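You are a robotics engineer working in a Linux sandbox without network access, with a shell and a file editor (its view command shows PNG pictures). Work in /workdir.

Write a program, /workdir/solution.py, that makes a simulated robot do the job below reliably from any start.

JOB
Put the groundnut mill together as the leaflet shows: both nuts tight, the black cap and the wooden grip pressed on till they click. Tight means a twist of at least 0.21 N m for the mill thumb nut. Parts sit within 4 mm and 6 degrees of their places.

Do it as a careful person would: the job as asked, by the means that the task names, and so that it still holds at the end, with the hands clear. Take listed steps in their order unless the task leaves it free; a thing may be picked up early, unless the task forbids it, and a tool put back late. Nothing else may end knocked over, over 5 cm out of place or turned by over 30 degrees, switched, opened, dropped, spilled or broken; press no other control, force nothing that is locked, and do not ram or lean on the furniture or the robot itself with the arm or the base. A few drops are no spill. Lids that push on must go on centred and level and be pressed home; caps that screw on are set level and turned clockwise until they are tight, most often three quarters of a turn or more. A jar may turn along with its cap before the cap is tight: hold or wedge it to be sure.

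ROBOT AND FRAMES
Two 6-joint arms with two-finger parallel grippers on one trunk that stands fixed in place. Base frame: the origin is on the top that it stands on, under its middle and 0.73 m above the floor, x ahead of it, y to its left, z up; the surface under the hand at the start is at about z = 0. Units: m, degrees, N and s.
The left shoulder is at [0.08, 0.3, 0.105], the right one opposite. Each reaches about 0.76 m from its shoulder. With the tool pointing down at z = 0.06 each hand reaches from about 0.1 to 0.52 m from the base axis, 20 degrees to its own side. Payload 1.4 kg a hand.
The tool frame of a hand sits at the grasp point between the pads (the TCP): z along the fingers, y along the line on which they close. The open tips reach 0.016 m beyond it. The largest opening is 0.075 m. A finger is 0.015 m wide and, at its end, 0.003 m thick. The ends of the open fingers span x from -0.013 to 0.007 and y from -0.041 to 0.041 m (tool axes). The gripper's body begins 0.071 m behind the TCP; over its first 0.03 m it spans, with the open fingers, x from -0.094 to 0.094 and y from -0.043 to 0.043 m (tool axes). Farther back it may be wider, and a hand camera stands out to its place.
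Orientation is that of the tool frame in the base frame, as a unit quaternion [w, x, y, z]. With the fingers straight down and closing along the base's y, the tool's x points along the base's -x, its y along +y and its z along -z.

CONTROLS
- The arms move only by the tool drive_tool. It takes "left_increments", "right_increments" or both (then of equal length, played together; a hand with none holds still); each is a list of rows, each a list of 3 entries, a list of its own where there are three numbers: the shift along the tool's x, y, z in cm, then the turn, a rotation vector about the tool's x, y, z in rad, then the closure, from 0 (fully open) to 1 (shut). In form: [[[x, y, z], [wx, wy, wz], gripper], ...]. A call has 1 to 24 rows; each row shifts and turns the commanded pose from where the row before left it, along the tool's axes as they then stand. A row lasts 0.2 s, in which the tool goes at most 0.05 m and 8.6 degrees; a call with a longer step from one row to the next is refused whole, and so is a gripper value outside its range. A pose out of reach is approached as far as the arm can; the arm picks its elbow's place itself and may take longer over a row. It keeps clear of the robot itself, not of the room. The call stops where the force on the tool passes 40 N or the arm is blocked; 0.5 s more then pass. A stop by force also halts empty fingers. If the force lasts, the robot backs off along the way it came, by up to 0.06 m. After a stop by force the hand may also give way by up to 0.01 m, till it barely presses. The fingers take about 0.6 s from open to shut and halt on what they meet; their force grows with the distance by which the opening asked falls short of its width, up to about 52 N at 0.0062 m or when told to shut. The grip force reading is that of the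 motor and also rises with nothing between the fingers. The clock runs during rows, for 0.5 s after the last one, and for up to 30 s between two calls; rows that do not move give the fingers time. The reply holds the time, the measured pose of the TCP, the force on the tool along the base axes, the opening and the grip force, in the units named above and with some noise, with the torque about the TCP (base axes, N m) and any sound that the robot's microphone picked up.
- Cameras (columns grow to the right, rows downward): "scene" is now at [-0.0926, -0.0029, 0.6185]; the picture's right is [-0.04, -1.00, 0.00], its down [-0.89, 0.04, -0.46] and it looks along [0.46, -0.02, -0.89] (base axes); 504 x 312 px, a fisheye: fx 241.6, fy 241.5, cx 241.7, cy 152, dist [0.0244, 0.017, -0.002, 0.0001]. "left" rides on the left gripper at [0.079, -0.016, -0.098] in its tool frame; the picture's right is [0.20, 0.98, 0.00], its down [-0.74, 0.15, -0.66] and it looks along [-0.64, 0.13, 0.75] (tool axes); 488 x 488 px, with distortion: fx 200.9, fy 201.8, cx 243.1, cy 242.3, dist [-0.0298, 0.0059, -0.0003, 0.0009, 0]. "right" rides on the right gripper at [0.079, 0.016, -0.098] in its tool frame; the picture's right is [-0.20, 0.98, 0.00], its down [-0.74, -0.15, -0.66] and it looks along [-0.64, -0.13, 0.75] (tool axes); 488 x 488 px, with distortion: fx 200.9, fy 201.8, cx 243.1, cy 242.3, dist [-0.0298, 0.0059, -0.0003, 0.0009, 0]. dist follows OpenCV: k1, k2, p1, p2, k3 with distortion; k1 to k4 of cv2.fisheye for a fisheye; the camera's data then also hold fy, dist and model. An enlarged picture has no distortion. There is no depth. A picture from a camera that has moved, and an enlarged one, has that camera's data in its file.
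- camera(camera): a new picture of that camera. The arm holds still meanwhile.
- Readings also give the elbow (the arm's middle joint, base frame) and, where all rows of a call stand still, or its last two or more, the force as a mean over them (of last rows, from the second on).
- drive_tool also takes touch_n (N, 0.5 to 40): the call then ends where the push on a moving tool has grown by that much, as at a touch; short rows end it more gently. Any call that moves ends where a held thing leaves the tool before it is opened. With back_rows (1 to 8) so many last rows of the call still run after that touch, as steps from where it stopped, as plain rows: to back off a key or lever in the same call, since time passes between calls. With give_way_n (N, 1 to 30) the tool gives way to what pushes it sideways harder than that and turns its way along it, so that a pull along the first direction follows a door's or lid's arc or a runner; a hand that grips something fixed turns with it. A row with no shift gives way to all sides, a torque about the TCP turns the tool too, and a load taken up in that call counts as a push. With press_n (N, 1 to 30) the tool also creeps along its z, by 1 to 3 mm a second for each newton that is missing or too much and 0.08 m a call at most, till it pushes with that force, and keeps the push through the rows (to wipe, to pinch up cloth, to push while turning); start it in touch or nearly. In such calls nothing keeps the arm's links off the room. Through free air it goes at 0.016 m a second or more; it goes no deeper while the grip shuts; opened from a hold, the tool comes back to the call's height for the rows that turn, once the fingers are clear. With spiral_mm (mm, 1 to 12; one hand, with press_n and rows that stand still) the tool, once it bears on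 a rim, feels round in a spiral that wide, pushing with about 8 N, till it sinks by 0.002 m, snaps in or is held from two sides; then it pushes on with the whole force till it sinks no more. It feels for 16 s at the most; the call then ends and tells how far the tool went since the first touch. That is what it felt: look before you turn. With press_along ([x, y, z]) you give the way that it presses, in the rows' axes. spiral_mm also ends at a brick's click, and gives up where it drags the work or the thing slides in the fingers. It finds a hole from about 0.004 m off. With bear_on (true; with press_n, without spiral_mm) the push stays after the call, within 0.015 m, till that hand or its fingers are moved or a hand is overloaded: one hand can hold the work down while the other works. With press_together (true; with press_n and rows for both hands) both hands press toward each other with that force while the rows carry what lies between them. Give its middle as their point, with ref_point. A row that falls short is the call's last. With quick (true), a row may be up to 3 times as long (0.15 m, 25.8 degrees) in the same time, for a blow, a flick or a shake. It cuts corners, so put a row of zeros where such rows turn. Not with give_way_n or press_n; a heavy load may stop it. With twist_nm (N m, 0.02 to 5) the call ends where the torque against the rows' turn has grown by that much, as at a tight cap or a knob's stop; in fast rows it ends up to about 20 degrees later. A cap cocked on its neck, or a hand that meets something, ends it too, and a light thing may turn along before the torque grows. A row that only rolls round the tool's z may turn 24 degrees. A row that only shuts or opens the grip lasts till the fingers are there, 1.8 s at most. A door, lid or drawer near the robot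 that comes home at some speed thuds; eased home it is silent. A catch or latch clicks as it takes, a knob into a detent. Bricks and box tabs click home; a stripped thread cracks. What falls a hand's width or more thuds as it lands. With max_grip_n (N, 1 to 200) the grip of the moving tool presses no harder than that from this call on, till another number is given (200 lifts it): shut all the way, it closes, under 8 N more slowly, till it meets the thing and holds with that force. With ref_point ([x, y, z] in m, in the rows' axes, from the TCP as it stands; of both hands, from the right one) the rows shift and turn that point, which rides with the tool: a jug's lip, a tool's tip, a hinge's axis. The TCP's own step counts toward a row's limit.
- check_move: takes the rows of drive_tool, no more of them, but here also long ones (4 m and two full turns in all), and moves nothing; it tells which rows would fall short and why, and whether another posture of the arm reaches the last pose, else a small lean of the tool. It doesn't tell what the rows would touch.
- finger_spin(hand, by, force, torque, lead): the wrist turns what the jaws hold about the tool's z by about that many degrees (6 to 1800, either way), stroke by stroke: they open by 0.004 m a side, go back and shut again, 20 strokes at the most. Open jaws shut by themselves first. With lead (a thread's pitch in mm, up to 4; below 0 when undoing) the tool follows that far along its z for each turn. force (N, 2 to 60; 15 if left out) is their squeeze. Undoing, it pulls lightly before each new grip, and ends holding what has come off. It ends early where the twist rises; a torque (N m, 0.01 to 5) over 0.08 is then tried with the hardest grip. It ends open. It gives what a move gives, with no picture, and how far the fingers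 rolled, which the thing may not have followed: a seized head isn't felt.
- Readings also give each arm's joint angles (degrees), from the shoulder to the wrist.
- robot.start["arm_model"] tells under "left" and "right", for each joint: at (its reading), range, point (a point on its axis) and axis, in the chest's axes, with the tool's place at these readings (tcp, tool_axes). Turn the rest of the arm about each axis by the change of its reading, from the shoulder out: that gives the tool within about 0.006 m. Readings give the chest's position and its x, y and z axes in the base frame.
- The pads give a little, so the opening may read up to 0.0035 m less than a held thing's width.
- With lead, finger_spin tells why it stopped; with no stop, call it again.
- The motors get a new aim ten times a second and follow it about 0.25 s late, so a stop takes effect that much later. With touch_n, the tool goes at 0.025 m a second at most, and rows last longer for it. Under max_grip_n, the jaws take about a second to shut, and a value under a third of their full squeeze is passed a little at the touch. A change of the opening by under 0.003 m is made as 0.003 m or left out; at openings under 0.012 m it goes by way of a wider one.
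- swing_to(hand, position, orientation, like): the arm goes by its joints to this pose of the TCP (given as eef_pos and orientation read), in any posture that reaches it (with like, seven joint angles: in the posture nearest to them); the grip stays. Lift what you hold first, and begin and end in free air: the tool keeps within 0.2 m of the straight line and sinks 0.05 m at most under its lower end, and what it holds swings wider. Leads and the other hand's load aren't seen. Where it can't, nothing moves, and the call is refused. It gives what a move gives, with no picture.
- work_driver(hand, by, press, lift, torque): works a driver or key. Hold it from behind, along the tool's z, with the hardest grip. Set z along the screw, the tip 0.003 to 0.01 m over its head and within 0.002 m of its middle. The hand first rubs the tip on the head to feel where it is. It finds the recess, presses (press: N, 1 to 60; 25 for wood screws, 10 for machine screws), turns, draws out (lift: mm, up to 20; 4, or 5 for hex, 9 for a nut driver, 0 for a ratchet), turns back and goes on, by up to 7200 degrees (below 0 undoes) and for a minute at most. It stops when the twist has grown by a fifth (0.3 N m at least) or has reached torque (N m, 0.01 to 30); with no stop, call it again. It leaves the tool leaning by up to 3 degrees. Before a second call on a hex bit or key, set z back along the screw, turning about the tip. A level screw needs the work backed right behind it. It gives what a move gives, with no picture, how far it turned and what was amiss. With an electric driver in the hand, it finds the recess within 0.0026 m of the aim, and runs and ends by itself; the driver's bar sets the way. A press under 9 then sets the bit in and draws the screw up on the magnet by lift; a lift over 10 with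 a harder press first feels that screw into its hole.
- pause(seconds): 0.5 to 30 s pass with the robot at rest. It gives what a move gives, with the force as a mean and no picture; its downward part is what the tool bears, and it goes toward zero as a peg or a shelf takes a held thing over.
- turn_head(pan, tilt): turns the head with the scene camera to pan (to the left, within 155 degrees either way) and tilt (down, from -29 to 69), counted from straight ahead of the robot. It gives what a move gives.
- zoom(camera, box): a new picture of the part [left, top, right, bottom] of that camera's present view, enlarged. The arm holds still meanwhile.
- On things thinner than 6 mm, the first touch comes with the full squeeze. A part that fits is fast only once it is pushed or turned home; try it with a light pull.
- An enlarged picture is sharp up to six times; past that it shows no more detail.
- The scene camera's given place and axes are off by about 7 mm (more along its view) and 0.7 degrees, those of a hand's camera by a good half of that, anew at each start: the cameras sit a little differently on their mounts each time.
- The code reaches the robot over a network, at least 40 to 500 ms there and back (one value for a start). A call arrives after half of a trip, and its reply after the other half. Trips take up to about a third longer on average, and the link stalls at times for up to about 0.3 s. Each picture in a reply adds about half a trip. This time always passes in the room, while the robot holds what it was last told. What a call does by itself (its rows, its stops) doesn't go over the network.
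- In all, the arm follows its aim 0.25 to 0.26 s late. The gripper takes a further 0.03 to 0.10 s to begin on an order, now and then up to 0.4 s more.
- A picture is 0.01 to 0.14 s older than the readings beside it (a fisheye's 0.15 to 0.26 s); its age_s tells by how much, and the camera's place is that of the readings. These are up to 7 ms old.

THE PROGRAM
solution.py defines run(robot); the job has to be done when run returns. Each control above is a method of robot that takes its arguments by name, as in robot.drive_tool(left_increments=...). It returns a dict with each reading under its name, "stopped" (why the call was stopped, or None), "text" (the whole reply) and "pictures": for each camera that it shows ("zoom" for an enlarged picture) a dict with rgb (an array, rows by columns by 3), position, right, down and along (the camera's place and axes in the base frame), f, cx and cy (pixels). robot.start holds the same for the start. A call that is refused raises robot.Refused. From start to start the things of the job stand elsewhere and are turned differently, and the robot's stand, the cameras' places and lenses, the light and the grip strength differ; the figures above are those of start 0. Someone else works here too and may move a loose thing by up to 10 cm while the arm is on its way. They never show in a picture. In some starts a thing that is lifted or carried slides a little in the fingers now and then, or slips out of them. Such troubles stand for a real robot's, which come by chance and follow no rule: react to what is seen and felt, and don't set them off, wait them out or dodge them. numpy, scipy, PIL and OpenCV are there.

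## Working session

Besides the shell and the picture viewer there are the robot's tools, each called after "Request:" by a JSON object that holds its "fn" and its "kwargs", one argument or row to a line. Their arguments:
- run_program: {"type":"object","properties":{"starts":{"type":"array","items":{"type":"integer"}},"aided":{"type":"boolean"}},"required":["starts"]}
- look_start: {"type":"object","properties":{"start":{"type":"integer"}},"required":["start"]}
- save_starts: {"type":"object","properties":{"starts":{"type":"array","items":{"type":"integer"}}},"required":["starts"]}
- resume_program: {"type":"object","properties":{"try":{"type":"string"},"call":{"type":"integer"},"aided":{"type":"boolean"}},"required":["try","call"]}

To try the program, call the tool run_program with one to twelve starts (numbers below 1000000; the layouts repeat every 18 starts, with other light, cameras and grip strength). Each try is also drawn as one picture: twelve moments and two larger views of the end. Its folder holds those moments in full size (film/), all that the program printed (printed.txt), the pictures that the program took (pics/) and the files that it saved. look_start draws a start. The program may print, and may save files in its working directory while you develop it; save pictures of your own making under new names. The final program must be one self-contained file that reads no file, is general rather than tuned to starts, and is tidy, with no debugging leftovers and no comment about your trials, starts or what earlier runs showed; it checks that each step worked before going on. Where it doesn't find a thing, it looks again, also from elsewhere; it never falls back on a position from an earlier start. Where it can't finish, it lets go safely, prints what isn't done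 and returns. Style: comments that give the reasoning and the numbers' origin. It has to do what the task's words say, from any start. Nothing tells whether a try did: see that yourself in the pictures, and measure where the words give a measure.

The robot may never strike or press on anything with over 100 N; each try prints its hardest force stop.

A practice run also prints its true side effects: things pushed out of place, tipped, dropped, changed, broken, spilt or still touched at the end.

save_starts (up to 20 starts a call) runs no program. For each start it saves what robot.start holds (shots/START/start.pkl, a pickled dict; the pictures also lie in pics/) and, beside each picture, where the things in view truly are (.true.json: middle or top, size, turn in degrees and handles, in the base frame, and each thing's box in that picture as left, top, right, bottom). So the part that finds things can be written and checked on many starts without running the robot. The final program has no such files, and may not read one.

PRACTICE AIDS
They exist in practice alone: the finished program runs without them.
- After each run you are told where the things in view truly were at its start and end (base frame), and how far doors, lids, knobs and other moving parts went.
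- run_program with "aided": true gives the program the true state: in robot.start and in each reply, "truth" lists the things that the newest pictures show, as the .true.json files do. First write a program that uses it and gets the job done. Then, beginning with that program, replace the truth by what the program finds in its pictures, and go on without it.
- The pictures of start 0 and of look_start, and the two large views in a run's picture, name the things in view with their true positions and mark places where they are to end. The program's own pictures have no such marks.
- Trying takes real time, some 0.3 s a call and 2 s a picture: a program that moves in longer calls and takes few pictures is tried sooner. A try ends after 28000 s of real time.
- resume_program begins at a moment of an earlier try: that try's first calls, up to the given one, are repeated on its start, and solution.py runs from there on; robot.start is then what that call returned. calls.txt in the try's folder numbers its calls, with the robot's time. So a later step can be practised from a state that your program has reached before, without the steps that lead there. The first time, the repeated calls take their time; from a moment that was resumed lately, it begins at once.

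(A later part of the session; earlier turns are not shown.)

Request:
{"fn": "run_program", "kwargs": {
  "starts": [58,61,72,73,74,75,78,80,82,83,84,86],
  "aided": true
}}

```text
start 58: the program ran to its end; ended at 2048 s after 893 calls; force stops 0; side effects: none; picture: runs/050_start58/film.png
truly, at the start (base frame, m): paste bowl middle [0.406, 0.247, 0.017], turned -85.0 degrees; mill spindle middle [0.471, -0.175, 0.1], turned -87.0 degrees; lower burr middle [0.302, -0.255, 0.008], turned 0.0 degrees; upper burr middle [0.394, -0.276, 0.011], turned 158.0 degrees; feed worm middle [0.228, -0.092, 0.017], turned 117.0 degrees; mill hopper middle [0.24, 0.256, 0.026], turned 4.0 degrees; bridge bar middle [0.159, 0.137, 0.007], turned 158.0 degrees; spacer collar middle [0.07, -0.036, 0.015], turned -109.0 degrees; mill crank middle [0.488, 0.044, 0.021], turned 75.0 degrees; mill thumb nut middle [0.24, 0.001, 0.01], turned 78.0 degrees; mill thumb nut middle [0.359, -0.124, 0.01], turned -127.0 degrees; spindle cap middle [0.184, -0.225, 0.01], turned -28.0 degrees; crank grip middle [0.476, -0.071, 0.014], turned -129.0 degrees; little burner cap middle [0.425, -0.385, 0.008], turned -90.0 degrees; spindle holder middle [0.471, -0.175, 0.023], turned -87.0 degrees; burner crown middle [0.425, -0.48, 0.011], turned -90.0 degrees
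truly, at the end (base frame, m): paste bowl middle [0.356, 0.021, 0.047], turned -98.0 degrees; lower burr middle [0.355, 0.02, 0.07], turned 23.0 degrees; upper burr middle [0.355, 0.02, 0.088], turned -153.0 degrees; feed worm middle [0.355, 0.02, 0.115], turned 86.0 degrees; mill hopper middle [0.355, 0.02, 0.12], turned -90.0 degrees; bridge bar middle [0.355, 0.021, 0.153], turned 90.0 degrees; spacer collar middle [0.355, 0.02, 0.175], turned 161.0 degrees; mill crank middle [0.355, -0.026, 0.209], turned -90.0 degrees; mill thumb nut middle [0.355, 0.092, 0.169], turned 100.0 degrees; mill thumb nut middle [0.355, -0.052, 0.169], turned -153.0 degrees; spindle cap middle [0.355, 0.019, 0.216], turned 97.0 degrees; crank grip middle [0.355, -0.074, 0.23], turned -171.0 degrees
92 the lower burr is not where it was; 165 the worm is not where it was; 652 the fingers closed to 0 mm on the grip; 694 a move would leave the arm's reach; The mill is together.

start 61: the program ran to its end; ended at 1702 s after 909 calls; force stops 0; side effects: none; picture: runs/050_start61/film.png
truly, at the start (base frame, m): paste bowl middle [0.486, 0.328, 0.017], turned -54.0 degrees; mill spindle middle [0.53, -0.115, 0.1], turned -88.0 degrees; lower burr middle [0.345, -0.094, 0.008], turned 8.0 degrees; upper burr middle [0.166, -0.015, 0.011], turned -20.0 degrees; feed worm middle [0.458, -0.143, 0.017], turned -91.0 degrees; mill hopper middle [0.248, 0.302, 0.026], turned 6.0 degrees; bridge bar middle [0.167, 0.099, 0.007], turned 16.0 degrees; spacer collar middle [0.461, -0.096, 0.015], turned 93.0 degrees; mill crank middle [0.526, 0.156, 0.021], turned -60.0 degrees; mill thumb nut middle [0.248, -0.124, 0.01], turned -176.0 degrees; mill thumb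 nut middle [0.587, -0.271, 0.01], turned -170.0 degrees; spindle cap middle [0.291, -0.245, 0.01], turned 84.0 degrees; crank grip middle [0.343, -0.19, 0.014], turned -144.0 degrees; little burner cap middle [0.475, -0.335, 0.008], turned -90.0 degrees; square pan support middle [0.32, -0.385, 0.023], turned -90.0 degrees; burner crown middle [0.475, -0.43, 0.011], turned -90.0 degrees
truly, at the end (base frame, m): paste bowl middle [0.406, 0.071, 0.047], turned -84.0 degrees; lower burr middle [0.405, 0.071, 0.07], turned 10.0 degrees; upper burr middle [0.405, 0.071, 0.088], turned 30.0 degrees; feed worm middle [0.405, 0.07, 0.115], turned -72.0 degrees; mill hopper middle [0.405, 0.071, 0.12], turned -90.0 degrees; bridge bar middle [0.405, 0.071, 0.153], turned 90.0 degrees; spacer collar middle [0.404, 0.07, 0.175], turned 94.0 degrees; mill crank middle [0.405, 0.024, 0.209], turned -89.0 degrees; mill thumb nut middle [0.405, -0.002, 0.169], turned -169.0 degrees; mill thumb nut middle [0.405, 0.142, 0.169], turned -86.0 degrees; spindle cap middle [0.405, 0.069, 0.216], turned 81.0 degrees; crank grip middle [0.406, -0.024, 0.23], turned 174.0 degrees
186 the worm has slipped out of the fingers; The mill is together.

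start 72: the program ran to its end; ended at 1754 s after 887 calls; force stops 0; side effects: none; picture: runs/050_start72/film.png
truly, at the start (base frame, m): paste bowl middle [0.405, 0.283, 0.017], turned -98.0 degrees; mill spindle middle [0.418, -0.19, 0.1], turned -92.0 degrees; lower burr middle [0.153, -0.037, 0.008], turned 146.0 degrees; upper burr middle [0.243, -0.178, 0.011], turned -37.0 degrees; feed worm middle [0.384, -0.265, 0.017], turned 147.0 degrees; mill hopper middle [0.219, 0.271, 0.026], turned -176.0 degrees; bridge bar middle [0.127, 0.089, 0.007], turned 143.0 degrees; spacer collar middle [0.243, -0.285, 0.015], turned 36.0 degrees; mill crank middle [0.477, 0.083, 0.021], turned 99.0 degrees; mill thumb nut middle [0.346, -0.145, 0.01], turned -18.0 degrees; mill thumb nut middle [0.45, -0.318, 0.01], turned 32.0 degrees; spindle cap middle [0.256, -0.098, 0.01], turned -14.0 degrees; crank grip middle [0.603, -0.266, 0.014], turned -25.0 degrees; little burner cap middle [0.425, -0.385, 0.008], turned -90.0 degrees; spindle holder middle [0.418, -0.19, 0.023], turned -92.0 degrees; burner crown middle [0.425, -0.48, 0.011], turned -90.0 degrees
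truly, at the end (base frame, m): paste bowl middle [0.355, 0.02, 0.047], turned -102.0 degrees; lower burr middle [0.355, 0.019, 0.07], turned 171.0 degrees; upper burr middle [0.355, 0.019, 0.088], turned -30.0 degrees; feed worm middle [0.355, 0.02, 0.115], turned 115.0 degrees; mill hopper middle [0.355, 0.02, 0.12], turned 89.0 degrees; bridge bar middle [0.355, 0.02, 0.153], turned 89.0 degrees; spacer collar middle [0.355, 0.019, 0.175], turned 52.0 degrees; mill crank middle [0.354, -0.028, 0.209], turned -91.0 degrees; mill thumb nut middle [0.355, -0.052, 0.169], turned -17.0 degrees; mill thumb nut middle [0.355, 0.092, 0.169], turned 101.0 degrees; spindle cap middle [0.354, 0.018, 0.216], turned 104.0 degrees; crank grip middle [0.353, -0.076, 0.229], turned 169.0 degrees
22 the bowl is not where it was; The mill is together.

start 73: the program ran to its end; ended at 1836 s after 846 calls; force stops 0; side effects: none; picture: runs/050_start73/film.png
truly, at the start (base frame, m): paste bowl middle [0.408, 0.245, 0.017], turned -64.0 degrees; mill spindle middle [0.461, -0.197, 0.1], turned -90.0 degrees; lower burr middle [0.186, -0.157, 0.008], turned 150.0 degrees; upper burr middle [0.107, 0.11, 0.011], turned -171.0 degrees; feed worm middle [0.462, -0.311, 0.017], turned 120.0 degrees; mill hopper middle [0.218, 0.294, 0.026], turned -130.0 degrees; bridge bar middle [0.198, 0.054, 0.007], turned -107.0 degrees; spacer collar middle [0.628, -0.239, 0.015], turned -133.0 degrees; mill crank middle [0.479, -0.002, 0.021], turned -90.0 degrees; mill thumb nut middle [0.314, -0.135, 0.01], turned 94.0 degrees; mill thumb nut middle [0.465, -0.116, 0.01], turned 116.0 degrees; spindle cap middle [0.231, -0.29, 0.01], turned 120.0 degrees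; crank grip middle [0.359, -0.193, 0.014], turned 180.0 degrees; little burner cap middle [0.425, -0.385, 0.008], turned -90.0 degrees; spindle holder middle [0.461, -0.197, 0.023], turned -90.0 degrees; burner crown middle [0.425, -0.48, 0.011], turned -90.0 degrees
truly, at the end (base frame, m): paste bowl middle [0.355, 0.019, 0.047], turned -77.0 degrees; lower burr middle [0.354, 0.02, 0.07], turned -179.0 degrees; upper burr middle [0.355, 0.02, 0.088], turned 148.0 degrees; feed worm middle [0.355, 0.02, 0.115], turned 129.0 degrees; mill hopper middle [0.355, 0.02, 0.12], turned 89.0 degrees; bridge bar middle [0.355, 0.021, 0.153], turned -91.0 degrees; spacer collar middle [0.355, 0.02, 0.175], turned -114.0 degrees; mill crank middle [0.355, -0.027, 0.208], turned -90.0 degrees; mill thumb nut middle [0.355, -0.052, 0.169], turned 87.0 degrees; mill thumb nut middle [0.355, 0.092, 0.169], turned 108.0 degrees; spindle cap middle [0.355, 0.019, 0.216], turned 119.0 degrees; crank grip middle [0.355, -0.075, 0.227], turned -172.0 degrees
757 the right hand has caught on something; The mill is together.

start 74: the program ran to its end; ended at 1609 s after 862 calls; force stops 0; side effects: none; picture: runs/050_start74/film.png
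truly, at the start (base frame, m): paste bowl middle [0.54, 0.321, 0.017], turned -179.0 degrees; mill spindle middle [0.471, -0.21, 0.1], turned -88.0 degrees; lower burr middle [0.226, -0.094, 0.008], turned 85.0 degrees; upper burr middle [0.132, 0.038, 0.011], turned 76.0 degrees; feed worm middle [0.406, 0.242, 0.017], turned -34.0 degrees; mill hopper middle [0.228, 0.261, 0.026], turned -3.0 degrees; bridge bar middle [0.246, 0.108, 0.007], turned -56.0 degrees; spacer collar middle [0.492, -0.099, 0.015], turned 168.0 degrees; mill crank middle [0.519, 0.035, 0.021], turned -82.0 degrees; mill thumb nut middle [0.484, 0.223, 0.01], turned -9.0 degrees; mill thumb nut middle [0.301, -0.038, 0.01], turned 126.0 degrees; spindle cap middle [0.302, -0.127, 0.01], turned -158.0 degrees; crank grip middle [0.091, -0.136, 0.013], turned 83.0 degrees; little burner cap middle [0.475, -0.335, 0.008], turned -90.0 degrees; spindle holder middle [0.471, -0.21, 0.023], turned -88.0 degrees; square pan support middle [0.32, -0.385, 0.023], turned -90.0 degrees
truly, at the end (base frame, m): paste bowl middle [0.405, 0.07, 0.047], turned 160.0 degrees; lower burr middle [0.405, 0.071, 0.07], turned 133.0 degrees; upper burr middle [0.405, 0.07, 0.088], turned 165.0 degrees; feed worm middle [0.405, 0.07, 0.115], turned -24.0 degrees; mill hopper middle [0.405, 0.071, 0.12], turned -90.0 degrees; bridge bar middle [0.405, 0.07, 0.153], turned -90.0 degrees; spacer collar middle [0.405, 0.07, 0.175], turned 96.0 degrees; mill crank middle [0.406, 0.023, 0.209], turned -89.0 degrees; mill thumb nut middle [0.405, 0.142, 0.169], turned -39.0 degrees; mill thumb nut middle [0.405, -0.002, 0.169], turned 95.0 degrees; spindle cap middle [0.405, 0.069, 0.216], turned -170.0 degrees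; crank grip middle [0.407, -0.025, 0.229], turned 178.0 degrees
185 the worm is not where it was; The mill is together.

start 75: the program ran to its end; ended at 1765 s after 912 calls; force stops 0; side effects: none; picture: runs/050_start75/film.png
truly, at the start (base frame, m): paste bowl middle [0.472, 0.343, 0.017], turned -78.0 degrees; mill spindle middle [0.49, -0.079, 0.1], turned -95.0 degrees; lower burr middle [0.313, -0.049, 0.008], turned -95.0 degrees; upper burr middle [0.185, -0.014, 0.011], turned -85.0 degrees; feed worm middle [0.282, 0.119, 0.017], turned 10.0 degrees; mill hopper middle [0.295, 0.369, 0.026], turned -179.0 degrees; bridge bar middle [0.223, 0.22, 0.007], turned 137.0 degrees; spacer collar middle [0.409, -0.097, 0.015], turned 131.0 degrees; mill crank middle [0.517, 0.055, 0.021], turned 73.0 degrees; mill thumb nut middle [0.57, -0.194, 0.01], turned -109.0 degrees; mill thumb nut middle [0.367, -0.185, 0.01], turned 74.0 degrees; spindle cap middle [0.417, -0.195, 0.01], turned -77.0 degrees; crank grip middle [0.492, -0.198, 0.014], turned -99.0 degrees; little burner cap middle [0.475, -0.285, 0.008], turned -90.0 degrees; square pan support middle [0.32, -0.335, 0.023], turned -90.0 degrees; burner crown middle [0.475, -0.38, 0.011], turned -90.0 degrees
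truly, at the end (base frame, m): paste bowl middle [0.406, 0.12, 0.047], turned -109.0 degrees; lower burr middle [0.405, 0.12, 0.07], turned -66.0 degrees; upper burr middle [0.405, 0.12, 0.088], turned -40.0 degrees; feed worm middle [0.405, 0.12, 0.115], turned 19.0 degrees; mill hopper middle [0.406, 0.12, 0.12], turned 90.0 degrees; bridge bar middle [0.405, 0.119, 0.153], turned -91.0 degrees; spacer collar middle [0.405, 0.119, 0.175], turned 167.0 degrees; mill crank middle [0.405, 0.072, 0.209], turned -91.0 degrees; mill thumb nut middle [0.405, 0.048, 0.169], turned -80.0 degrees; mill thumb nut middle [0.405, 0.192, 0.169], turned 99.0 degrees; spindle cap middle [0.405, 0.117, 0.216], turned 43.0 degrees; crank grip middle [0.404, 0.024, 0.229], turned -94.0 degrees
620 the collar is not where it was; The mill is together.

start 78: the program ran to its end; ended at 1521 s after 833 calls; force stops 0; side effects: none; picture: runs/050_start78/film.png
truly, at the start (base frame, m): paste bowl middle [0.436, 0.328, 0.017], turned 32.0 degrees; mill spindle middle [0.53, -0.145, 0.1], turned -90.0 degrees; lower burr middle [0.247, -0.056, 0.008], turned -74.0 degrees; upper burr middle [0.575, -0.286, 0.011], turned 78.0 degrees; feed worm middle [0.461, -0.096, 0.017], turned 172.0 degrees; mill hopper middle [0.211, 0.229, 0.026], turned 54.0 degrees; bridge bar middle [0.178, 0.049, 0.007], turned 3.0 degrees; spacer collar middle [0.351, -0.139, 0.015], turned -44.0 degrees; mill crank middle [0.368, -0.078, 0.021], turned -172.0 degrees; mill thumb nut middle [0.266, -0.126, 0.01], turned -14.0 degrees; mill thumb nut middle [0.105, -0.023, 0.01], turned 53.0 degrees; spindle cap middle [0.41, -0.219, 0.01], turned 174.0 degrees; crank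 grip middle [0.101, -0.098, 0.013], turned 179.0 degrees; little burner cap middle [0.475, -0.335, 0.008], turned -90.0 degrees; square pan support middle [0.32, -0.385, 0.023], turned -90.0 degrees; burner crown middle [0.475, -0.43, 0.011], turned -90.0 degrees
truly, at the end (base frame, m): paste bowl middle [0.405, 0.07, 0.047], turned 11.0 degrees; lower burr middle [0.405, 0.07, 0.07], turned -58.0 degrees; upper burr middle [0.405, 0.07, 0.088], turned 134.0 degrees; feed worm middle [0.405, 0.07, 0.115], turned 141.0 degrees; mill hopper middle [0.405, 0.069, 0.12], turned 90.0 degrees; bridge bar middle [0.405, 0.07, 0.153], turned 90.0 degrees; spacer collar middle [0.405, 0.07, 0.175], turned 16.0 degrees; mill crank middle [0.404, 0.023, 0.209], turned -91.0 degrees; mill thumb nut middle [0.405, 0.142, 0.169], turned 9.0 degrees; mill thumb nut middle [0.405, -0.002, 0.169], turned -33.0 degrees; spindle cap middle [0.404, 0.068, 0.216], turned -120.0 degrees; crank grip middle [0.403, -0.025, 0.229], turned 162.0 degrees
The mill is together.

start 80: the program ran to its end; ended at 1731 s after 844 calls; force stops 0; side effects: none; picture: runs/050_start80/film.png
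truly, at the start (base frame, m): paste bowl middle [0.485, 0.282, 0.017], turned -143.0 degrees; mill spindle middle [0.525, -0.12, 0.1], turned -95.0 degrees; lower burr middle [0.198, 0.106, 0.008], turned 29.0 degrees; upper burr middle [0.204, -0.15, 0.011], turned 6.0 degrees; feed worm middle [0.498, 0.041, 0.017], turned -94.0 degrees; mill hopper middle [0.22, 0.269, 0.026], turned 58.0 degrees; bridge bar middle [0.22, -0.013, 0.007], turned 20.0 degrees; spacer collar middle [0.358, -0.201, 0.015], turned -161.0 degrees; mill crank middle [0.547, 0.088, 0.021], turned -88.0 degrees; mill thumb nut middle [0.415, -0.187, 0.01], turned 92.0 degrees; mill thumb nut middle [0.438, -0.091, 0.01], turned -77.0 degrees; spindle cap middle [0.295, -0.208, 0.01], turned -94.0 degrees; crank grip middle [0.507, -0.226, 0.014], turned 69.0 degrees; little burner cap middle [0.475, -0.335, 0.008], turned -90.0 degrees; square pan support middle [0.32, -0.385, 0.023], turned -90.0 degrees; burner crown middle [0.475, -0.43, 0.011], turned -90.0 degrees
truly, at the end (base frame, m): paste bowl middle [0.406, 0.07, 0.047], turned -164.0 degrees; lower burr middle [0.405, 0.07, 0.07], turned 125.0 degrees; upper burr middle [0.404, 0.07, 0.088], turned 18.0 degrees; feed worm middle [0.404, 0.07, 0.115], turned -108.0 degrees; mill hopper middle [0.404, 0.07, 0.12], turned -90.0 degrees; bridge bar middle [0.404, 0.071, 0.153], turned -90.0 degrees; spacer collar middle [0.404, 0.07, 0.175], turned -156.0 degrees; mill crank middle [0.406, 0.024, 0.209], turned -88.0 degrees; mill thumb nut middle [0.405, -0.002, 0.169], turned 95.0 degrees; mill thumb nut middle [0.405, 0.142, 0.169], turned -95.0 degrees; spindle cap middle [0.404, 0.069, 0.216], turned -84.0 degrees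; crank grip middle [0.407, -0.024, 0.23], turned 150.0 degrees
The mill is together.

start 82: the program ran to its end; ended at 1632 s after 852 calls; force stops 0; side effects: none; picture: runs/050_start82/film.png
truly, at the start (base frame, m): paste bowl middle [0.463, 0.531, 0.017], turned 78.0 degrees; mill spindle middle [0.521, 0.027, 0.1], turned -80.0 degrees; lower burr middle [0.23, 0.159, 0.008], turned 179.0 degrees; upper burr middle [0.204, 0.249, 0.011], turned 75.0 degrees; feed worm middle [0.404, -0.02, 0.017], turned 65.0 degrees; mill hopper middle [0.157, 0.476, 0.026], turned 85.0 degrees; bridge bar middle [0.232, 0.33, 0.007], turned -172.0 degrees; spacer collar middle [0.221, 0.038, 0.015], turned -146.0 degrees; mill crank middle [0.458, 0.415, 0.021], turned 172.0 degrees; mill thumb nut middle [0.306, 0.104, 0.01], turned -126.0 degrees; mill thumb nut middle [0.53, 0.113, 0.01], turned 22.0 degrees; spindle cap middle [0.198, -0.018, 0.01], turned 143.0 degrees; crank grip middle [0.084, 0.116, 0.013], turned 175.0 degrees; mill stand middle [0.405, 0.27, 0.089], turned -90.0 degrees; burner crown middle [0.475, -0.23, 0.011], turned -90.0 degrees; one-ring cooker middle [0.448, -0.42, 0.04], turned -90.0 degrees
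truly, at the end (base frame, m): paste bowl middle [0.404, 0.271, 0.047], turned 58.0 degrees; mill spindle middle [0.405, 0.27, 0.124], turned 29.0 degrees; lower burr middle [0.405, 0.271, 0.07], turned 119.0 degrees; upper burr middle [0.405, 0.271, 0.088], turned 64.0 degrees; feed worm middle [0.405, 0.27, 0.115], turned 92.0 degrees; mill hopper middle [0.405, 0.269, 0.12], turned -90.0 degrees; bridge bar middle [0.405, 0.271, 0.153], turned -90.0 degrees; spacer collar middle [0.405, 0.271, 0.175], turned -67.0 degrees; mill crank middle [0.404, 0.224, 0.209], turned -91.0 degrees; mill thumb nut middle [0.405, 0.198, 0.169], turned -121.0 degrees; mill thumb nut middle [0.405, 0.342, 0.169], turned 104.0 degrees; spindle cap middle [0.404, 0.27, 0.216], turned -86.0 degrees; crank grip middle [0.403, 0.176, 0.23], turned 144.0 degrees
283 the hopper is not where it was; 621 the crank lies otherwise than it seemed; The mill is together.

start 83: the program ran to its end; ended at 1560 s after 801 calls; force stops 0; side effects: none; picture: runs/050_start83/film.png
truly, at the start (base frame, m): paste bowl middle [0.411, 0.241, 0.017], turned -88.0 degrees; mill spindle middle [0.448, -0.272, 0.1], turned -87.0 degrees; lower burr middle [0.181, -0.175, 0.008], turned 170.0 degrees; upper burr middle [0.244, -0.279, 0.011], turned -8.0 degrees; feed worm middle [0.298, -0.104, 0.017], turned -23.0 degrees; mill hopper middle [0.186, 0.196, 0.026], turned -3.0 degrees; bridge bar middle [0.144, 0.039, 0.007], turned -115.0 degrees; spacer collar middle [0.299, 0.037, 0.015], turned -134.0 degrees; mill crank middle [0.527, 0.059, 0.021], turned -102.0 degrees; mill thumb nut middle [0.469, -0.146, 0.01], turned -159.0 degrees; mill thumb nut middle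 [0.371, -0.267, 0.01], turned -88.0 degrees; spindle cap middle [0.547, -0.059, 0.01], turned 8.0 degrees; crank grip middle [0.238, -0.024, 0.014], turned -19.0 degrees; spindle holder middle [0.448, -0.272, 0.023], turned -87.0 degrees; square pan support middle [0.32, -0.435, 0.023], turned -90.0 degrees; little burner cap middle [0.475, -0.385, 0.008], turned -90.0 degrees
truly, at the end (base frame, m): paste bowl middle [0.406, 0.021, 0.047], turned -107.0 degrees; lower burr middle [0.404, 0.02, 0.07], turned -151.0 degrees; upper burr middle [0.405, 0.02, 0.088], turned 45.0 degrees; feed worm middle [0.405, 0.021, 0.115], turned -38.0 degrees; mill hopper middle [0.405, 0.02, 0.12], turned -90.0 degrees; bridge bar middle [0.405, 0.021, 0.153], turned -90.0 degrees; spacer collar middle [0.405, 0.021, 0.175], turned -102.0 degrees; mill crank middle [0.406, -0.026, 0.209], turned -89.0 degrees; mill thumb nut middle [0.405, -0.052, 0.169], turned -152.0 degrees; mill thumb nut middle [0.405, 0.092, 0.169], turned -64.0 degrees; spindle cap middle [0.406, 0.02, 0.216], turned -13.0 degrees; crank grip middle [0.407, -0.073, 0.23], turned -156.0 degrees
The mill is together.

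start 84: the program ran to its end; ended at 1551 s after 833 calls; force stops 0; side effects: none; picture: runs/050_start84/film.png
truly, at the start (base frame, m): paste bowl middle [0.477, 0.326, 0.017], turned -121.0 degrees; mill spindle middle [0.528, -0.113, 0.1], turned -87.0 degrees; lower burr middle [0.339, -0.196, 0.008], turned -26.0 degrees; upper burr middle [0.248, -0.164, 0.011], turned -90.0 degrees; feed worm middle [0.322, -0.108, 0.017], turned -17.0 degrees; mill hopper middle [0.219, 0.302, 0.026], turned 168.0 degrees; bridge bar middle [0.229, 0.086, 0.007], turned 141.0 degrees; spacer collar middle [0.49, -0.223, 0.015], turned -56.0 degrees; mill crank middle [0.516, 0.17, 0.021], turned -71.0 degrees; mill thumb nut middle [0.108, 0.029, 0.01], turned -21.0 degrees; mill thumb nut middle [0.613, -0.209, 0.01], turned 25.0 degrees; spindle cap middle [0.416, -0.127, 0.01], turned 133.0 degrees; crank grip middle [0.27, -0.035, 0.014], turned -29.0 degrees; little burner cap middle [0.475, -0.335, 0.008], turned -90.0 degrees; square pan support middle [0.32, -0.385, 0.023], turned -90.0 degrees; burner crown middle [0.475, -0.43, 0.011], turned -90.0 degrees
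truly, at the end (base frame, m): paste bowl middle [0.405, 0.071, 0.047], turned -151.0 degrees; lower burr middle [0.405, 0.07, 0.07], turned 9.0 degrees; upper burr middle [0.405, 0.07, 0.088], turned -40.0 degrees; feed worm middle [0.405, 0.07, 0.115], turned 23.0 degrees; mill hopper middle [0.405, 0.071, 0.12], turned 90.0 degrees; bridge bar middle [0.405, 0.071, 0.153], turned 90.0 degrees; spacer collar middle [0.405, 0.071, 0.175], turned -23.0 degrees; mill crank middle [0.406, 0.024, 0.209], turned -90.0 degrees; mill thumb nut middle [0.405, -0.002, 0.169], turned -84.0 degrees; mill thumb nut middle [0.405, 0.142, 0.169], turned 96.0 degrees; spindle cap middle [0.406, 0.07, 0.216], turned 124.0 degrees; crank grip middle [0.405, -0.024, 0.23], turned -172.0 degrees
The mill is together.

start 86: the program ran to its end; ended at 1578 s after 769 calls; force stops 0; side effects: none; picture: runs/050_start86/film.png
truly, at the start (base frame, m): paste bowl middle [0.393, 0.515, 0.017], turned -100.0 degrees; mill spindle middle [0.513, 0.026, 0.1], turned -86.0 degrees; lower burr middle [0.164, 0.291, 0.008], turned 143.0 degrees; upper burr middle [0.34, -0.036, 0.011], turned 85.0 degrees; feed worm middle [0.302, 0.309, 0.017], turned 28.0 degrees; mill hopper middle [0.211, 0.494, 0.026], turned 160.0 degrees; bridge bar middle [0.258, 0.181, 0.007], turned -83.0 degrees; spacer collar middle [0.506, 0.15, 0.015], turned -162.0 degrees; mill crank middle [0.539, 0.272, 0.021], turned -98.0 degrees; mill thumb nut middle [0.398, 0.099, 0.01], turned -83.0 degrees; mill thumb nut middle [0.347, 0.038, 0.01], turned -113.0 degrees; spindle cap middle [0.322, 0.089, 0.01], turned -83.0 degrees; crank grip middle [0.607, -0.064, 0.014],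 turned -96.0 degrees; mill stand middle [0.405, 0.27, 0.089], turned -90.0 degrees; burner crown middle [0.475, -0.23, 0.011], turned -90.0 degrees; one-ring cooker middle [0.448, -0.42, 0.04], turned -90.0 degrees
truly, at the end (base frame, m): paste bowl middle [0.404, 0.27, 0.047], turned -130.0 degrees; mill spindle middle [0.405, 0.27, 0.124], turned 30.0 degrees; lower burr middle [0.405, 0.27, 0.07], turned 147.0 degrees; upper burr middle [0.405, 0.27, 0.088], turned 124.0 degrees; feed worm middle [0.405, 0.27, 0.115], turned 53.0 degrees; mill hopper middle [0.405, 0.27, 0.12], turned 91.0 degrees; bridge bar middle [0.405, 0.27, 0.153], turned -90.0 degrees; spacer collar middle [0.405, 0.27, 0.175], turned -149.0 degrees; mill crank middle [0.405, 0.223, 0.209], turned -90.0 degrees; mill thumb nut middle [0.405, 0.198, 0.169], turned -77.0 degrees; mill thumb nut middle [0.405, 0.342, 0.169], turned -73.0 degrees; spindle cap middle [0.405, 0.269, 0.216], turned 36.0 degrees; crank grip middle [0.405, 0.175, 0.229], turned -177.0 degrees
The mill is together.
```

```bash
cd /workdir/runs; for r in 050_start*; do echo "$r: $(grep -o 'heard:.*' $r/log.txt | sed 's/heard: //' | tr '\n' ' ' | cut -c1-150) | forks $(grep FORK $r/log.txt | sed -E 's/.*astray (-?[0-9]+).*/\1/' | tr '\n' ' ') | $(grep -E 'HANDLE' $r/log.txt | tail -1 | sed -E 's/.*HANDLE \[[^]]*\] //')"; done; grep -n -E "HANDLE|FORK|heard|TROUBLE|saved|RISE|TAKE" 050_start73/log.txt | tail -34 | cut -c1-200
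```

```text
050_start58: snap pop snap snap  | forks -95 17 2  | [ 0.28  1.43 -0.86] [355, -26, 209] yaw -90 tilt 2
050_start61: snap snap  | forks 27 3  | [-0.06  2.66  1.28] [405, 24, 209] yaw -89 tilt 2
050_start72: snap snap  | forks -139 -42  | [ 1.18  2.86 -0.2 ] [354, -28, 209] yaw -91 tilt 3
050_start73: snap pop snap snap  | forks 31 3  | [1.21 4.35 1.34] [355, -27, 208] yaw -90 tilt 4
050_start74: snap snap, pop snap  | forks 32 3 2  | [1.05 2.91 1.74] [406, 23, 209] yaw -89 tilt 3
050_start75: snap snap  | forks -100 -10 -2  | [0.37 3.23 0.08] [405, 72, 209] yaw -91 tilt 3
050_start78: snap snap  | forks -29 -2  | [ 0.31  2.7  -1.04] [404, 23, 209] yaw -91 tilt 3
050_start80: snap snap  | forks 22 2  | [0.97 2.66 2.08] [406, 24, 209] yaw -88 tilt 2
050_start82: snap snap  | forks -72 -9 -3  | [-0.01  2.03 -1.7 ] [404, 224, 209] yaw -91 tilt 2
050_start83: snap snap  | forks 42 5  | [-0.49  2.54  0.85] [406, -26, 209] yaw -89 tilt 2
050_start84: snap snap  | forks 29 3 2  | [1.04 2.5  0.32] [406, 24, 209] yaw -90 tilt 2
050_start86: snap snap  | forks -89 -11  | [-0.25  2.62 -0.03] [405, 223, 209] yaw -90 tilt 3
1455:[576] #### saved 9 cpu 118
1456:[576] === TAKE collar right merit 0.56 at [ 631.26 -241.89   14.99] head 20 tilt 39 -> head 50 tilt 39 pt [ 0.  0. 19.] twist 0 skew 0 SEAT
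1551:[608]   RISE collar -0.3 sup 0.57 TRUE [356, 19, 175] yaw -111 tilt 0
1553:[609] #### saved 10 cpu 126
1554:[609] === TAKE crank left merit 0.85 at [484.52  -3.53  20.47] head -91 tilt 34 -> head -58 tilt 34 pt [30.  0.  7.] twist 0 skew 0 SEAT
1662:[644]   RISE crank 0.2 sup 0.37 TRUE [379, -20, 208] yaw -59 tilt 5
1663:[644] #### saved 11 cpu 137
1664:[644] === TAKE cap left merit 0.73 at [ 234.46 -289.86   10.01] head -80 tilt 43 -> head -40 tilt 43 pt [ 0.  0. 11.] twist 0 skew 0 SEAT
1771:[680]    drive l 3  [346.5  21.3 218.7] F [-1  1 26] M [ 0.19 -0.16  0.06] o 20.9 g 55  heard: snap
1785:[685]   RISE cap 1.0 sup 0.81 TRUE [356, 19, 216] yaw 149 tilt 1
1786:[685] #### saved 12 cpu 143
1797:[688]   HANDLE [-116.99  -27.12  117.44] [-0.23  3.74 31.48] [379, -20, 209] yaw -60 tilt 3
1798:[688] FORK right 9 astray 31 head 75 tilt 46
1851:[711]   HANDLE [ 18.25 -66.67  34.13] [0.64 2.94 0.99] [356, -26, 209] yaw -90 tilt 2
1852:[711] === TAKE grip right merit 0.78 at [ 362.23 -194.23   13.56] head -0 tilt 3 -> head -10 tilt 90 pt [ 0.  0. 20.] twist 0 skew 0 SEAT
1967:[756]    drive r 2  [348.5 -73.1 254.2] F [ 2 -1  3] M [-0.03 -0.01  0.05] o 23.7 g 55  heard: pop
1969:[757]    drive r 1  [348.9 -71.6 250.7] F [ 0  4 -1] M [ 0.03 -0.04  0.07] o 23.7 g 55  heard: snap
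1971:[757] TROUBLE the right hand has caught on something 
2043:[777]   HANDLE [ 22.5  -59.8   36.64] [0.32 4.29 2.26] [357, -27, 208] yaw -88 tilt 4
2050:[779]   RISE grip 0.8 sup 0.88 TRUE [358, -75, 229] yaw -170 tilt 4
2061:[782]   HANDLE [ 19.12 -68.26  37.34] [0.33 4.33 2.12] [357, -27, 208] yaw -88 tilt 4
2074:[787]   HANDLE [ 1.66 -2.91 69.63] [0.94 4.94 3.56] [357, -27, 208] yaw -88 tilt 4
2089:[793]   HANDLE [ 2.1  -1.13 49.56] [1.21 5.04 4.1 ] [357, -27, 208] yaw -88 tilt 4
2104:[799]   HANDLE [ 1.79 -1.97 37.72] [1.34 5.05 4.14] [357, -27, 208] yaw -88 tilt 4
2113:[802]   HANDLE [ 1.67 -0.49 37.78] [1.39 5.04 4.16] [357, -27, 208] yaw -88 tilt 4
2122:[805]   HANDLE [ 0.4  3.  28.4] [1.44 4.76 4.15] [357, -27, 208] yaw -88 tilt 4
2131:[808]   HANDLE [ 0.51  0.3  28.05] [1.6  4.98 4.51] [357, -27, 208] yaw -88 tilt 4
2140:[811]   HANDLE [ 1.38 -1.45 17.92] [1.72 5.1  4.68] [357, -27, 208] yaw -88 tilt 4
2149:[814]   HANDLE [ 1.85 -0.87  9.88] [1.57 4.98 4.17] [357, -27, 208] yaw -88 tilt 4
2153:[816]    drive r 1  [353.5 -88.1 219.7] F [-4 -2  0] M [-0.09 -0.06 -0.04] o 71.0 g 55  heard: snap
2172:[823]   HANDLE [-25.2  -66.68  65.32] [1.61 4.56 3.83] [357, -27, 208] yaw -88 tilt 4
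2173:[823] FORK right 2 astray 3 head 60 tilt 38
2224:[845]   HANDLE [-11.74 -63.76  56.71] [1.21 4.35 1.34] [355, -27, 208] yaw -90 tilt 4
2225:[845] #### saved 13 cpu 213
```

```bash
cd /workdir/runs; sed -n 1905,2043p 050_start73/log.txt | grep -v "  sag" | grep -E "drive|OBS|PEG|TROUBLE|LOWER" | cut -c1-190
```

```text
[734]    drive r 2  [355.2 -76.  253.6] F [-2 -2  0] M [-0.04 -0.02  0.02] o 24.3 g 55  
[735]    drive r 2  [355.8 -73.6 252.6] F [-2 -4 -2] M [-0.04  0.04  0.03] o 24.3 g 55  
[736]    drive r 2  [356.3 -74.4 254.4] F [2 3 0] M [-0.06  0.04  0.02] o 24.3 g 55  
[741]   PEG [ 3.57 -1.22 -3.31] TRUE [355, 20, 124] yaw -90 tilt 1
[741]   OBS grip [  1.61 -95.31 233.84] lean [1.41 0.76] yaw -10.2 TRUE [357, -76, 260] yaw 172 tilt 1
[742]    drive r 2  [353.4 -73.5 254.2] F [1 1 2] M [-0.04  0.06  0.02] o 24.2 g 55  
[743]    drive r 2  [353.5 -73.8 255. ] F [ 0 -1  0] M [-0.04  0.    0.03] o 24.2 g 56  
[748]   PEG [ 3.82 -1.38 -3.59] TRUE [355, 20, 124] yaw -90 tilt 1
[748]   OBS grip [  4.71 -94.92 235.54] lean [0.29 1.79] yaw -1.5 TRUE [355, -76, 261] yaw 172 tilt 1
[749]    drive r 4  [349.5 -72.3 253.2] F [-1 -4 -1] M [-0.04  0.02  0.06] o 23.8 g 55  
[750]    drive r 2  [349.9 -72.9 254.3] F [ 0 -2 -2] M [0.   0.02 0.02] o 23.7 g 55  
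[755]   PEG [ 3.3  -1.53 -3.29] TRUE [355, 20, 124] yaw -90 tilt 1
[755]   OBS grip [ -0.17 -94.39 234.96] lean [ 1.56 -0.1 ] yaw -9.9 TRUE [350, -76, 261] yaw 163 tilt 3
[756]    drive r 2  [348.5 -73.1 254.2] F [ 2 -1  3] M [-0.03 -0.01  0.05] o 23.7 g 55  heard: pop
[757]    drive r 1  [348.9 -71.6 250.7] F [ 0  4 -1] M [ 0.03 -0.04  0.07] o 23.7 g 55  heard: snap
[757] TROUBLE the right hand has caught on something 
[758]    drive r 3  [348.2 -71.5 269.8] F [-1  0 -4] M [ 0.13 -0.05  0.02] o 23.7 g 55  
[759]    drive r 8  [344.7 -73.  273.1] F [2 3 1] M [ 0.06 -0.02 -0.04] o 23.7 g 55  
[760]   OBS grip [ -5.55 -91.47 250.85] lean [-2.4  -0.59] yaw 4.0 TRUE [348, -74, 279] yaw -177 tilt 3
[761]    drive r 3  [349.5 -76.2 257.9] F [2 4 1] M [ 0.07 -0.08 -0.05] o 23.7 g 54  
[763]   PEG [ 0.25 -0.72 -4.52] TRUE [355, 20, 124] yaw -90 tilt 1
[763]   OBS grip [ -3.67 -93.02 239.85] lean [-0.96 -0.18] yaw 8.9 TRUE [354, -75, 264] yaw -171 tilt 2
[764]    drive r 2  [353.5 -77.7 252.4] F [1 5 1] M [ 0.02 -0.06 -0.05] o 23.7 g 54  
[766]   PEG [ 0.1  -0.66 -4.7 ] TRUE [355, 20, 124] yaw -90 tilt 1
[766]   OBS grip [  0.75 -94.5  234.24] lean [ 0.28 -0.04] yaw 10.2 TRUE [358, -76, 258] yaw -170 tilt 2
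[767]    drive r 4  [352.6 -75.3 239.3] F [0 0 3] M [-0.05  0.04 -0.04] o 23.7 g 55  
[769]   PEG [ 1.19 -1.14 -4.78] TRUE [355, 20, 124] yaw -89 tilt 0
[769]   OBS grip [ -2.11 -93.9  220.63] lean [0.88 1.19] yaw 9.7 TRUE [358, -75, 244] yaw -170 tilt 3
[770]    drive r 4 {'touch_n': 12} [353.8 -75.3 226.6] F [-1  0  3] M [-0.07  0.08  0.01] o 23.7 g 55  
[771]   OBS grip [  0.8  -93.47 204.3 ] lean [-0.23 -0.83] yaw 10.1 TRUE [359, -74, 233] yaw -170 tilt 3
[771]   LOWERED True -2.2
[772]    drive r 1  [354.6 -76.3 226.6] F [2 5 1] M [-0.05  0.02 -0.05] o 41.7 g 0  
[773]    drive r 5  [353.4 -75.8 263.7] F [ 2  0 -4] M [ 0.1  -0.07  0.01] o 41.7 g 0  
[774]    drive r 24  [314.8 -33.  261.9] F [-4 -2 -5] M [ 0.04 -0.05 -0.05] o 41.7 g 0  
[775]    drive r 2  [313.3 -33.5 261.8] F [-4 -3 -5] M [ 0.04 -0.04 -0.06] o 41.7 g 0  
```

```bash
cd /workdir/runs; n=$(grep -n "saved 12" 050_start58/log.txt | cut -d: -f1); sed -n "$n,\$p" 050_start58/log.txt | grep -E "TAKE|OBS|PEG|TROUBLE|LOWER|heard|FORK|sight|SURVEY|RISE" | cut -c1-190 | head -70
```

```text
[615] FORK right 25 astray -95 head 45 tilt 30
[643] === TAKE grip right merit 0.58 at [466.16 -71.64  13.58] head 42 tilt 29 -> head 160 tilt 58 pt [ 0.  0. 20.] twist 0 skew 0 SEAT
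[646]     sight grip sup 0.42 d [-17.31 -12.14  17.19] r [ 0.43 -0.49 -0.64]
[646]     sight grip sup 0.43 d [-18.54 -12.78  17.19] r [ 0.78 -0.91 -1.46]
[646]     sight grip sup 0.42 d [-16.7  -12.1   17.61] r [ 0.34 -0.37  0.38]
[646]     sight grip sup 0.31 d [-5.55 -5.86  7.56] r [ 0.21 -0.2   7.86]
[646]     sight grip sup 0.36 d [11.74  7.09 -6.76] r [ 0.26 -0.25 -3.96]
[648]     sight grip sup 0.36 d [-3.72 -3.23 -1.08] r [ 1.37 -1.55  0.25]
[648]     sight grip sup 0.35 d [-3.96 -2.81 -0.41] r [ 1.65 -1.95 -0.99]
[648]     sight grip sup 0.36 d [-3.53 -3.85 -1.85] r [ 1.55 -1.66  1.77]
[648]     sight grip sup 0.40 d [-4.53 -2.88  0.57] r [-0.43  0.58  7.47]
[648]     sight grip sup 0.31 d [ 2.95  0.58 -5.22] r [ 0.37 -0.42 -6.25]
[650]     sight grip sup 0.32 d [-1.46 -1.53 -5.51] r [ 1.69 -1.84  0.98]
[650]     sight grip sup 0.32 d [ 2.34  1.18 -3.34] r [-2.38  2.56  1.88]
[650]     sight grip sup 0.34 d [-1.05 -1.28 -6.04] r [ 0.44 -0.47  0.92]
[650]     sight grip sup 0.36 d [ 1.7   2.54 -4.92] r [ 0.5  -0.63  6.51]
[650]     sight grip sup 0.36 d [ 2.52 -3.63 -4.2 ] r [-1.67  1.23  2.57]
[652] TROUBLE the fingers closed to 0 mm on the grip 
[664] SURVEY [346.   18.7] [('holder', [461, -176])]
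[668] === TAKE grip left merit -0.22 at [468.56 -75.32  13.56] head 72 tilt 21 -> head -0 tilt 74 pt [ 0.  0. 20.] twist 0 skew 32 SEAT
[674]     sight grip sup 0.70 d [-1.17 -1.32  1.43] r [ 0.58 -0.72 -1.5 ]
[676]     sight grip sup 0.71 d [ 2.31  2.62 -0.37] r [ 0.38 -0.47  0.16]
[678]     sight grip sup 0.65 d [ 0.76  0.96 -0.82] r [-0.41  0.48  0.91]
[694]   OBS grip [  1.52 -89.51 242.7 ] lean [-14.77  -6.36] yaw 8.3 TRUE [351, -72, 270] yaw -131 tilt 10
[694] TROUBLE a move would leave the arm's reach 
[696]   OBS grip [   3.02 -104.52  248.49] lean [-1.72  1.53] yaw -0.3 TRUE [358, -83, 277] yaw -141 tilt 6
[701]   PEG [ 2.98  0.16 -3.1 ] TRUE [354, 20, 124] yaw 33 tilt 0
[701]   OBS grip [ -4.12 -93.   238.47] lean [0.9  0.12] yaw -0.2 TRUE [355, -72, 264] yaw -141 tilt 7
[705]   PEG [ 2.94 -0.14 -3.04] TRUE [354, 20, 124] yaw 33 tilt 0
[705]   OBS grip [ -0.62 -93.12 233.29] lean [ 0.12 -0.35] yaw -0.2 TRUE [358, -73, 259] yaw -141 tilt 6
[708]   PEG [ 6.67  0.28 -3.94] TRUE [355, 20, 124] yaw 35 tilt 0
[708]   OBS grip [ -0.01 -93.68 230.84] lean [-0.96 -0.72] yaw 0.6 TRUE [361, -74, 256] yaw -140 tilt 5
[712]   PEG [ 7.06  0.65 -3.49] TRUE [355, 20, 124] yaw 35 tilt 0
[712]   OBS grip [ -0.8  -94.68 236.1 ] lean [-1.49 -0.09] yaw 0.4 TRUE [361, -74, 262] yaw -140 tilt 6
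[719]   PEG [ 7.65  0.72 -3.92] TRUE [355, 20, 124] yaw 35 tilt 0
[719]   OBS grip [ -0.44 -94.75 237.15] lean [ 0.17 -0.13] yaw -0.0 TRUE [362, -74, 263] yaw -141 tilt 7
[726]   PEG [ 7.28  0.14 -3.76] TRUE [355, 20, 124] yaw 35 tilt 0
[726]   OBS grip [  0.65 -93.73 232.  ] lean [0.4  0.31] yaw 0.4 TRUE [362, -72, 258] yaw -141 tilt 7
[727]    drive l 4  [345.  -87.4 271.8] F [-2  9 -6] M [-0.05 -0.07  0.06] o 27.0 g 58  heard: pop
[729]   PEG [ 7.65 -0.69 -5.78] TRUE [355, 20, 124] yaw 36 tilt 0
[729]   OBS grip [ -0.67 -93.74 231.24] lean [0.39 0.64] yaw -0.5 TRUE [363, -74, 254] yaw -141 tilt 7
[732]   PEG [ 7.87 -0.75 -5.81] TRUE [355, 20, 124] yaw 36 tilt 0
[732]   OBS grip [ -0.3  -95.1  236.76] lean [-0.2   1.37] yaw -0.7 TRUE [363, -75, 259] yaw -141 tilt 7
[738]   PEG [ 8.42 -0.76 -6.07] TRUE [355, 20, 124] yaw 36 tilt 0
[738]   OBS grip [  0.84 -94.51 231.49] lean [ 0.19 -0.21] yaw -0.1 TRUE [365, -75, 253] yaw -140 tilt 7
[742]   PEG [ 8.02 -0.67 -5.89] TRUE [355, 20, 124] yaw 36 tilt 0
[742]   OBS grip [  1.74 -95.04 234.36] lean [-0.39  0.23] yaw -0.1 TRUE [366, -76, 256] yaw -140 tilt 6
[745]   PEG [ 7.43 -0.96 -5.9 ] TRUE [355, 20, 124] yaw 36 tilt 0
[745]   OBS grip [  1.68 -93.04 228.21] lean [ 0.96 -0.79] yaw 0.0 TRUE [365, -74, 250] yaw -140 tilt 7
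[749]   PEG [ 5.2  -2.42 -5.38] TRUE [355, 20, 124] yaw 35 tilt 0
[749]   OBS grip [  3.34 -91.28 223.89] lean [-0.49 -1.22] yaw -0.1 TRUE [366, -74, 246] yaw -140 tilt 7
[752]   OBS grip [ 10.86 -93.95 207.09] lean [-0.55 -1.04] yaw 1.2 TRUE [366, -74, 235] yaw -139 tilt 6
[752]   LOWERED True 0.6
[759]   RISE grip 0.2 sup 0.80 TRUE [364, -75, 227] yaw -146 tilt 5
[809]    drive r 1  [362.1 -87.5 220.4] F [ 0  1 -1] M [-0.14  0.02  0.  ] o 70.8 g 58  heard: snap
[816] FORK right 6 astray 17 head 60 tilt 38
[839] FORK right 2 astray 2 head 60 tilt 38
[860] === TAKE cap left merit 0.57 at [346.   18.7 214.5] head -50 tilt 34 -> head -50 tilt 34 pt [ 0.  0. 11.] twist 0 skew 0 SEAT
[865]     sight cap sup 0.83 d [ 0.99 -2.05  1.19] r [ 0.3   0.05 -0.01]
[869]     sight cap sup 0.75 d [ 1.12 -1.74  1.74] r [ 0.16  0.16 -0.02]
[872]     sight cap sup 0.76 d [ 0.73 -1.3   2.14] r [ 0.14  0.2  -0.05]
[878]   OBS cap [ -0.66   0.63 206.95] lean [ 1.31 -1.6 ] yaw -50.0 TRUE [355, 19, 217] yaw 98 tilt 1
[880]   OBS cap [ -0.24   0.47 206.97] lean [-0.68 -0.73] yaw -50.3 TRUE [355, 19, 217] yaw 97 tilt 2
[880]   LOWERED True 0.5
[885]    drive l 3  [343.6  11.4 223.2] F [-1  2 28] M [ 0.13  0.27 -0.01] o 20.9 g 58  heard: snap
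```

```bash
cd /workdir/dev; cat pic; ls ../runs/050_start58/f06[4-7]*grip* ; ./pic 050_start58 400 3 'f0646_sight*' 'f0648_sight*' 'f0650_sight*' 'f0674_sight*' 'f0678_sight*' 'f0694_see_hold*'
```

```text
#!/usr/bin/env python
# pic RUN size cols pattern...
import sys,glob,cv2
sys.path.insert(0,'/workdir/dev'); from mont import mont
d=sorted(glob.glob('/workdir/runs/'+sys.argv[1]+'*'))[0]
fs=[f for p in sys.argv[4:] for f in sorted(glob.glob(d+'/'+p+'*'))]
mont([cv2.imread(f)[...,::-1] for f in fs],int(sys.argv[3]),int(sys.argv[2]),'/tmp/m.png',[f.split('/')[-1][:-4] for f in fs]); print(len(fs))
../runs/050_start58/f0646_reconsider_grip.jpg
../runs/050_start58/f0646_sight_grip.jpg
../runs/050_start58/f0648_sight_grip.jpg
../runs/050_start58/f0650_sight_grip.jpg
../runs/050_start58/f0674_reconsider_grip.jpg
../runs/050_start58/f0674_sight_grip.jpg
../runs/050_start58/f0676_sight_grip.jpg
../runs/050_start58/f0678_sight_grip.jpg
6
```

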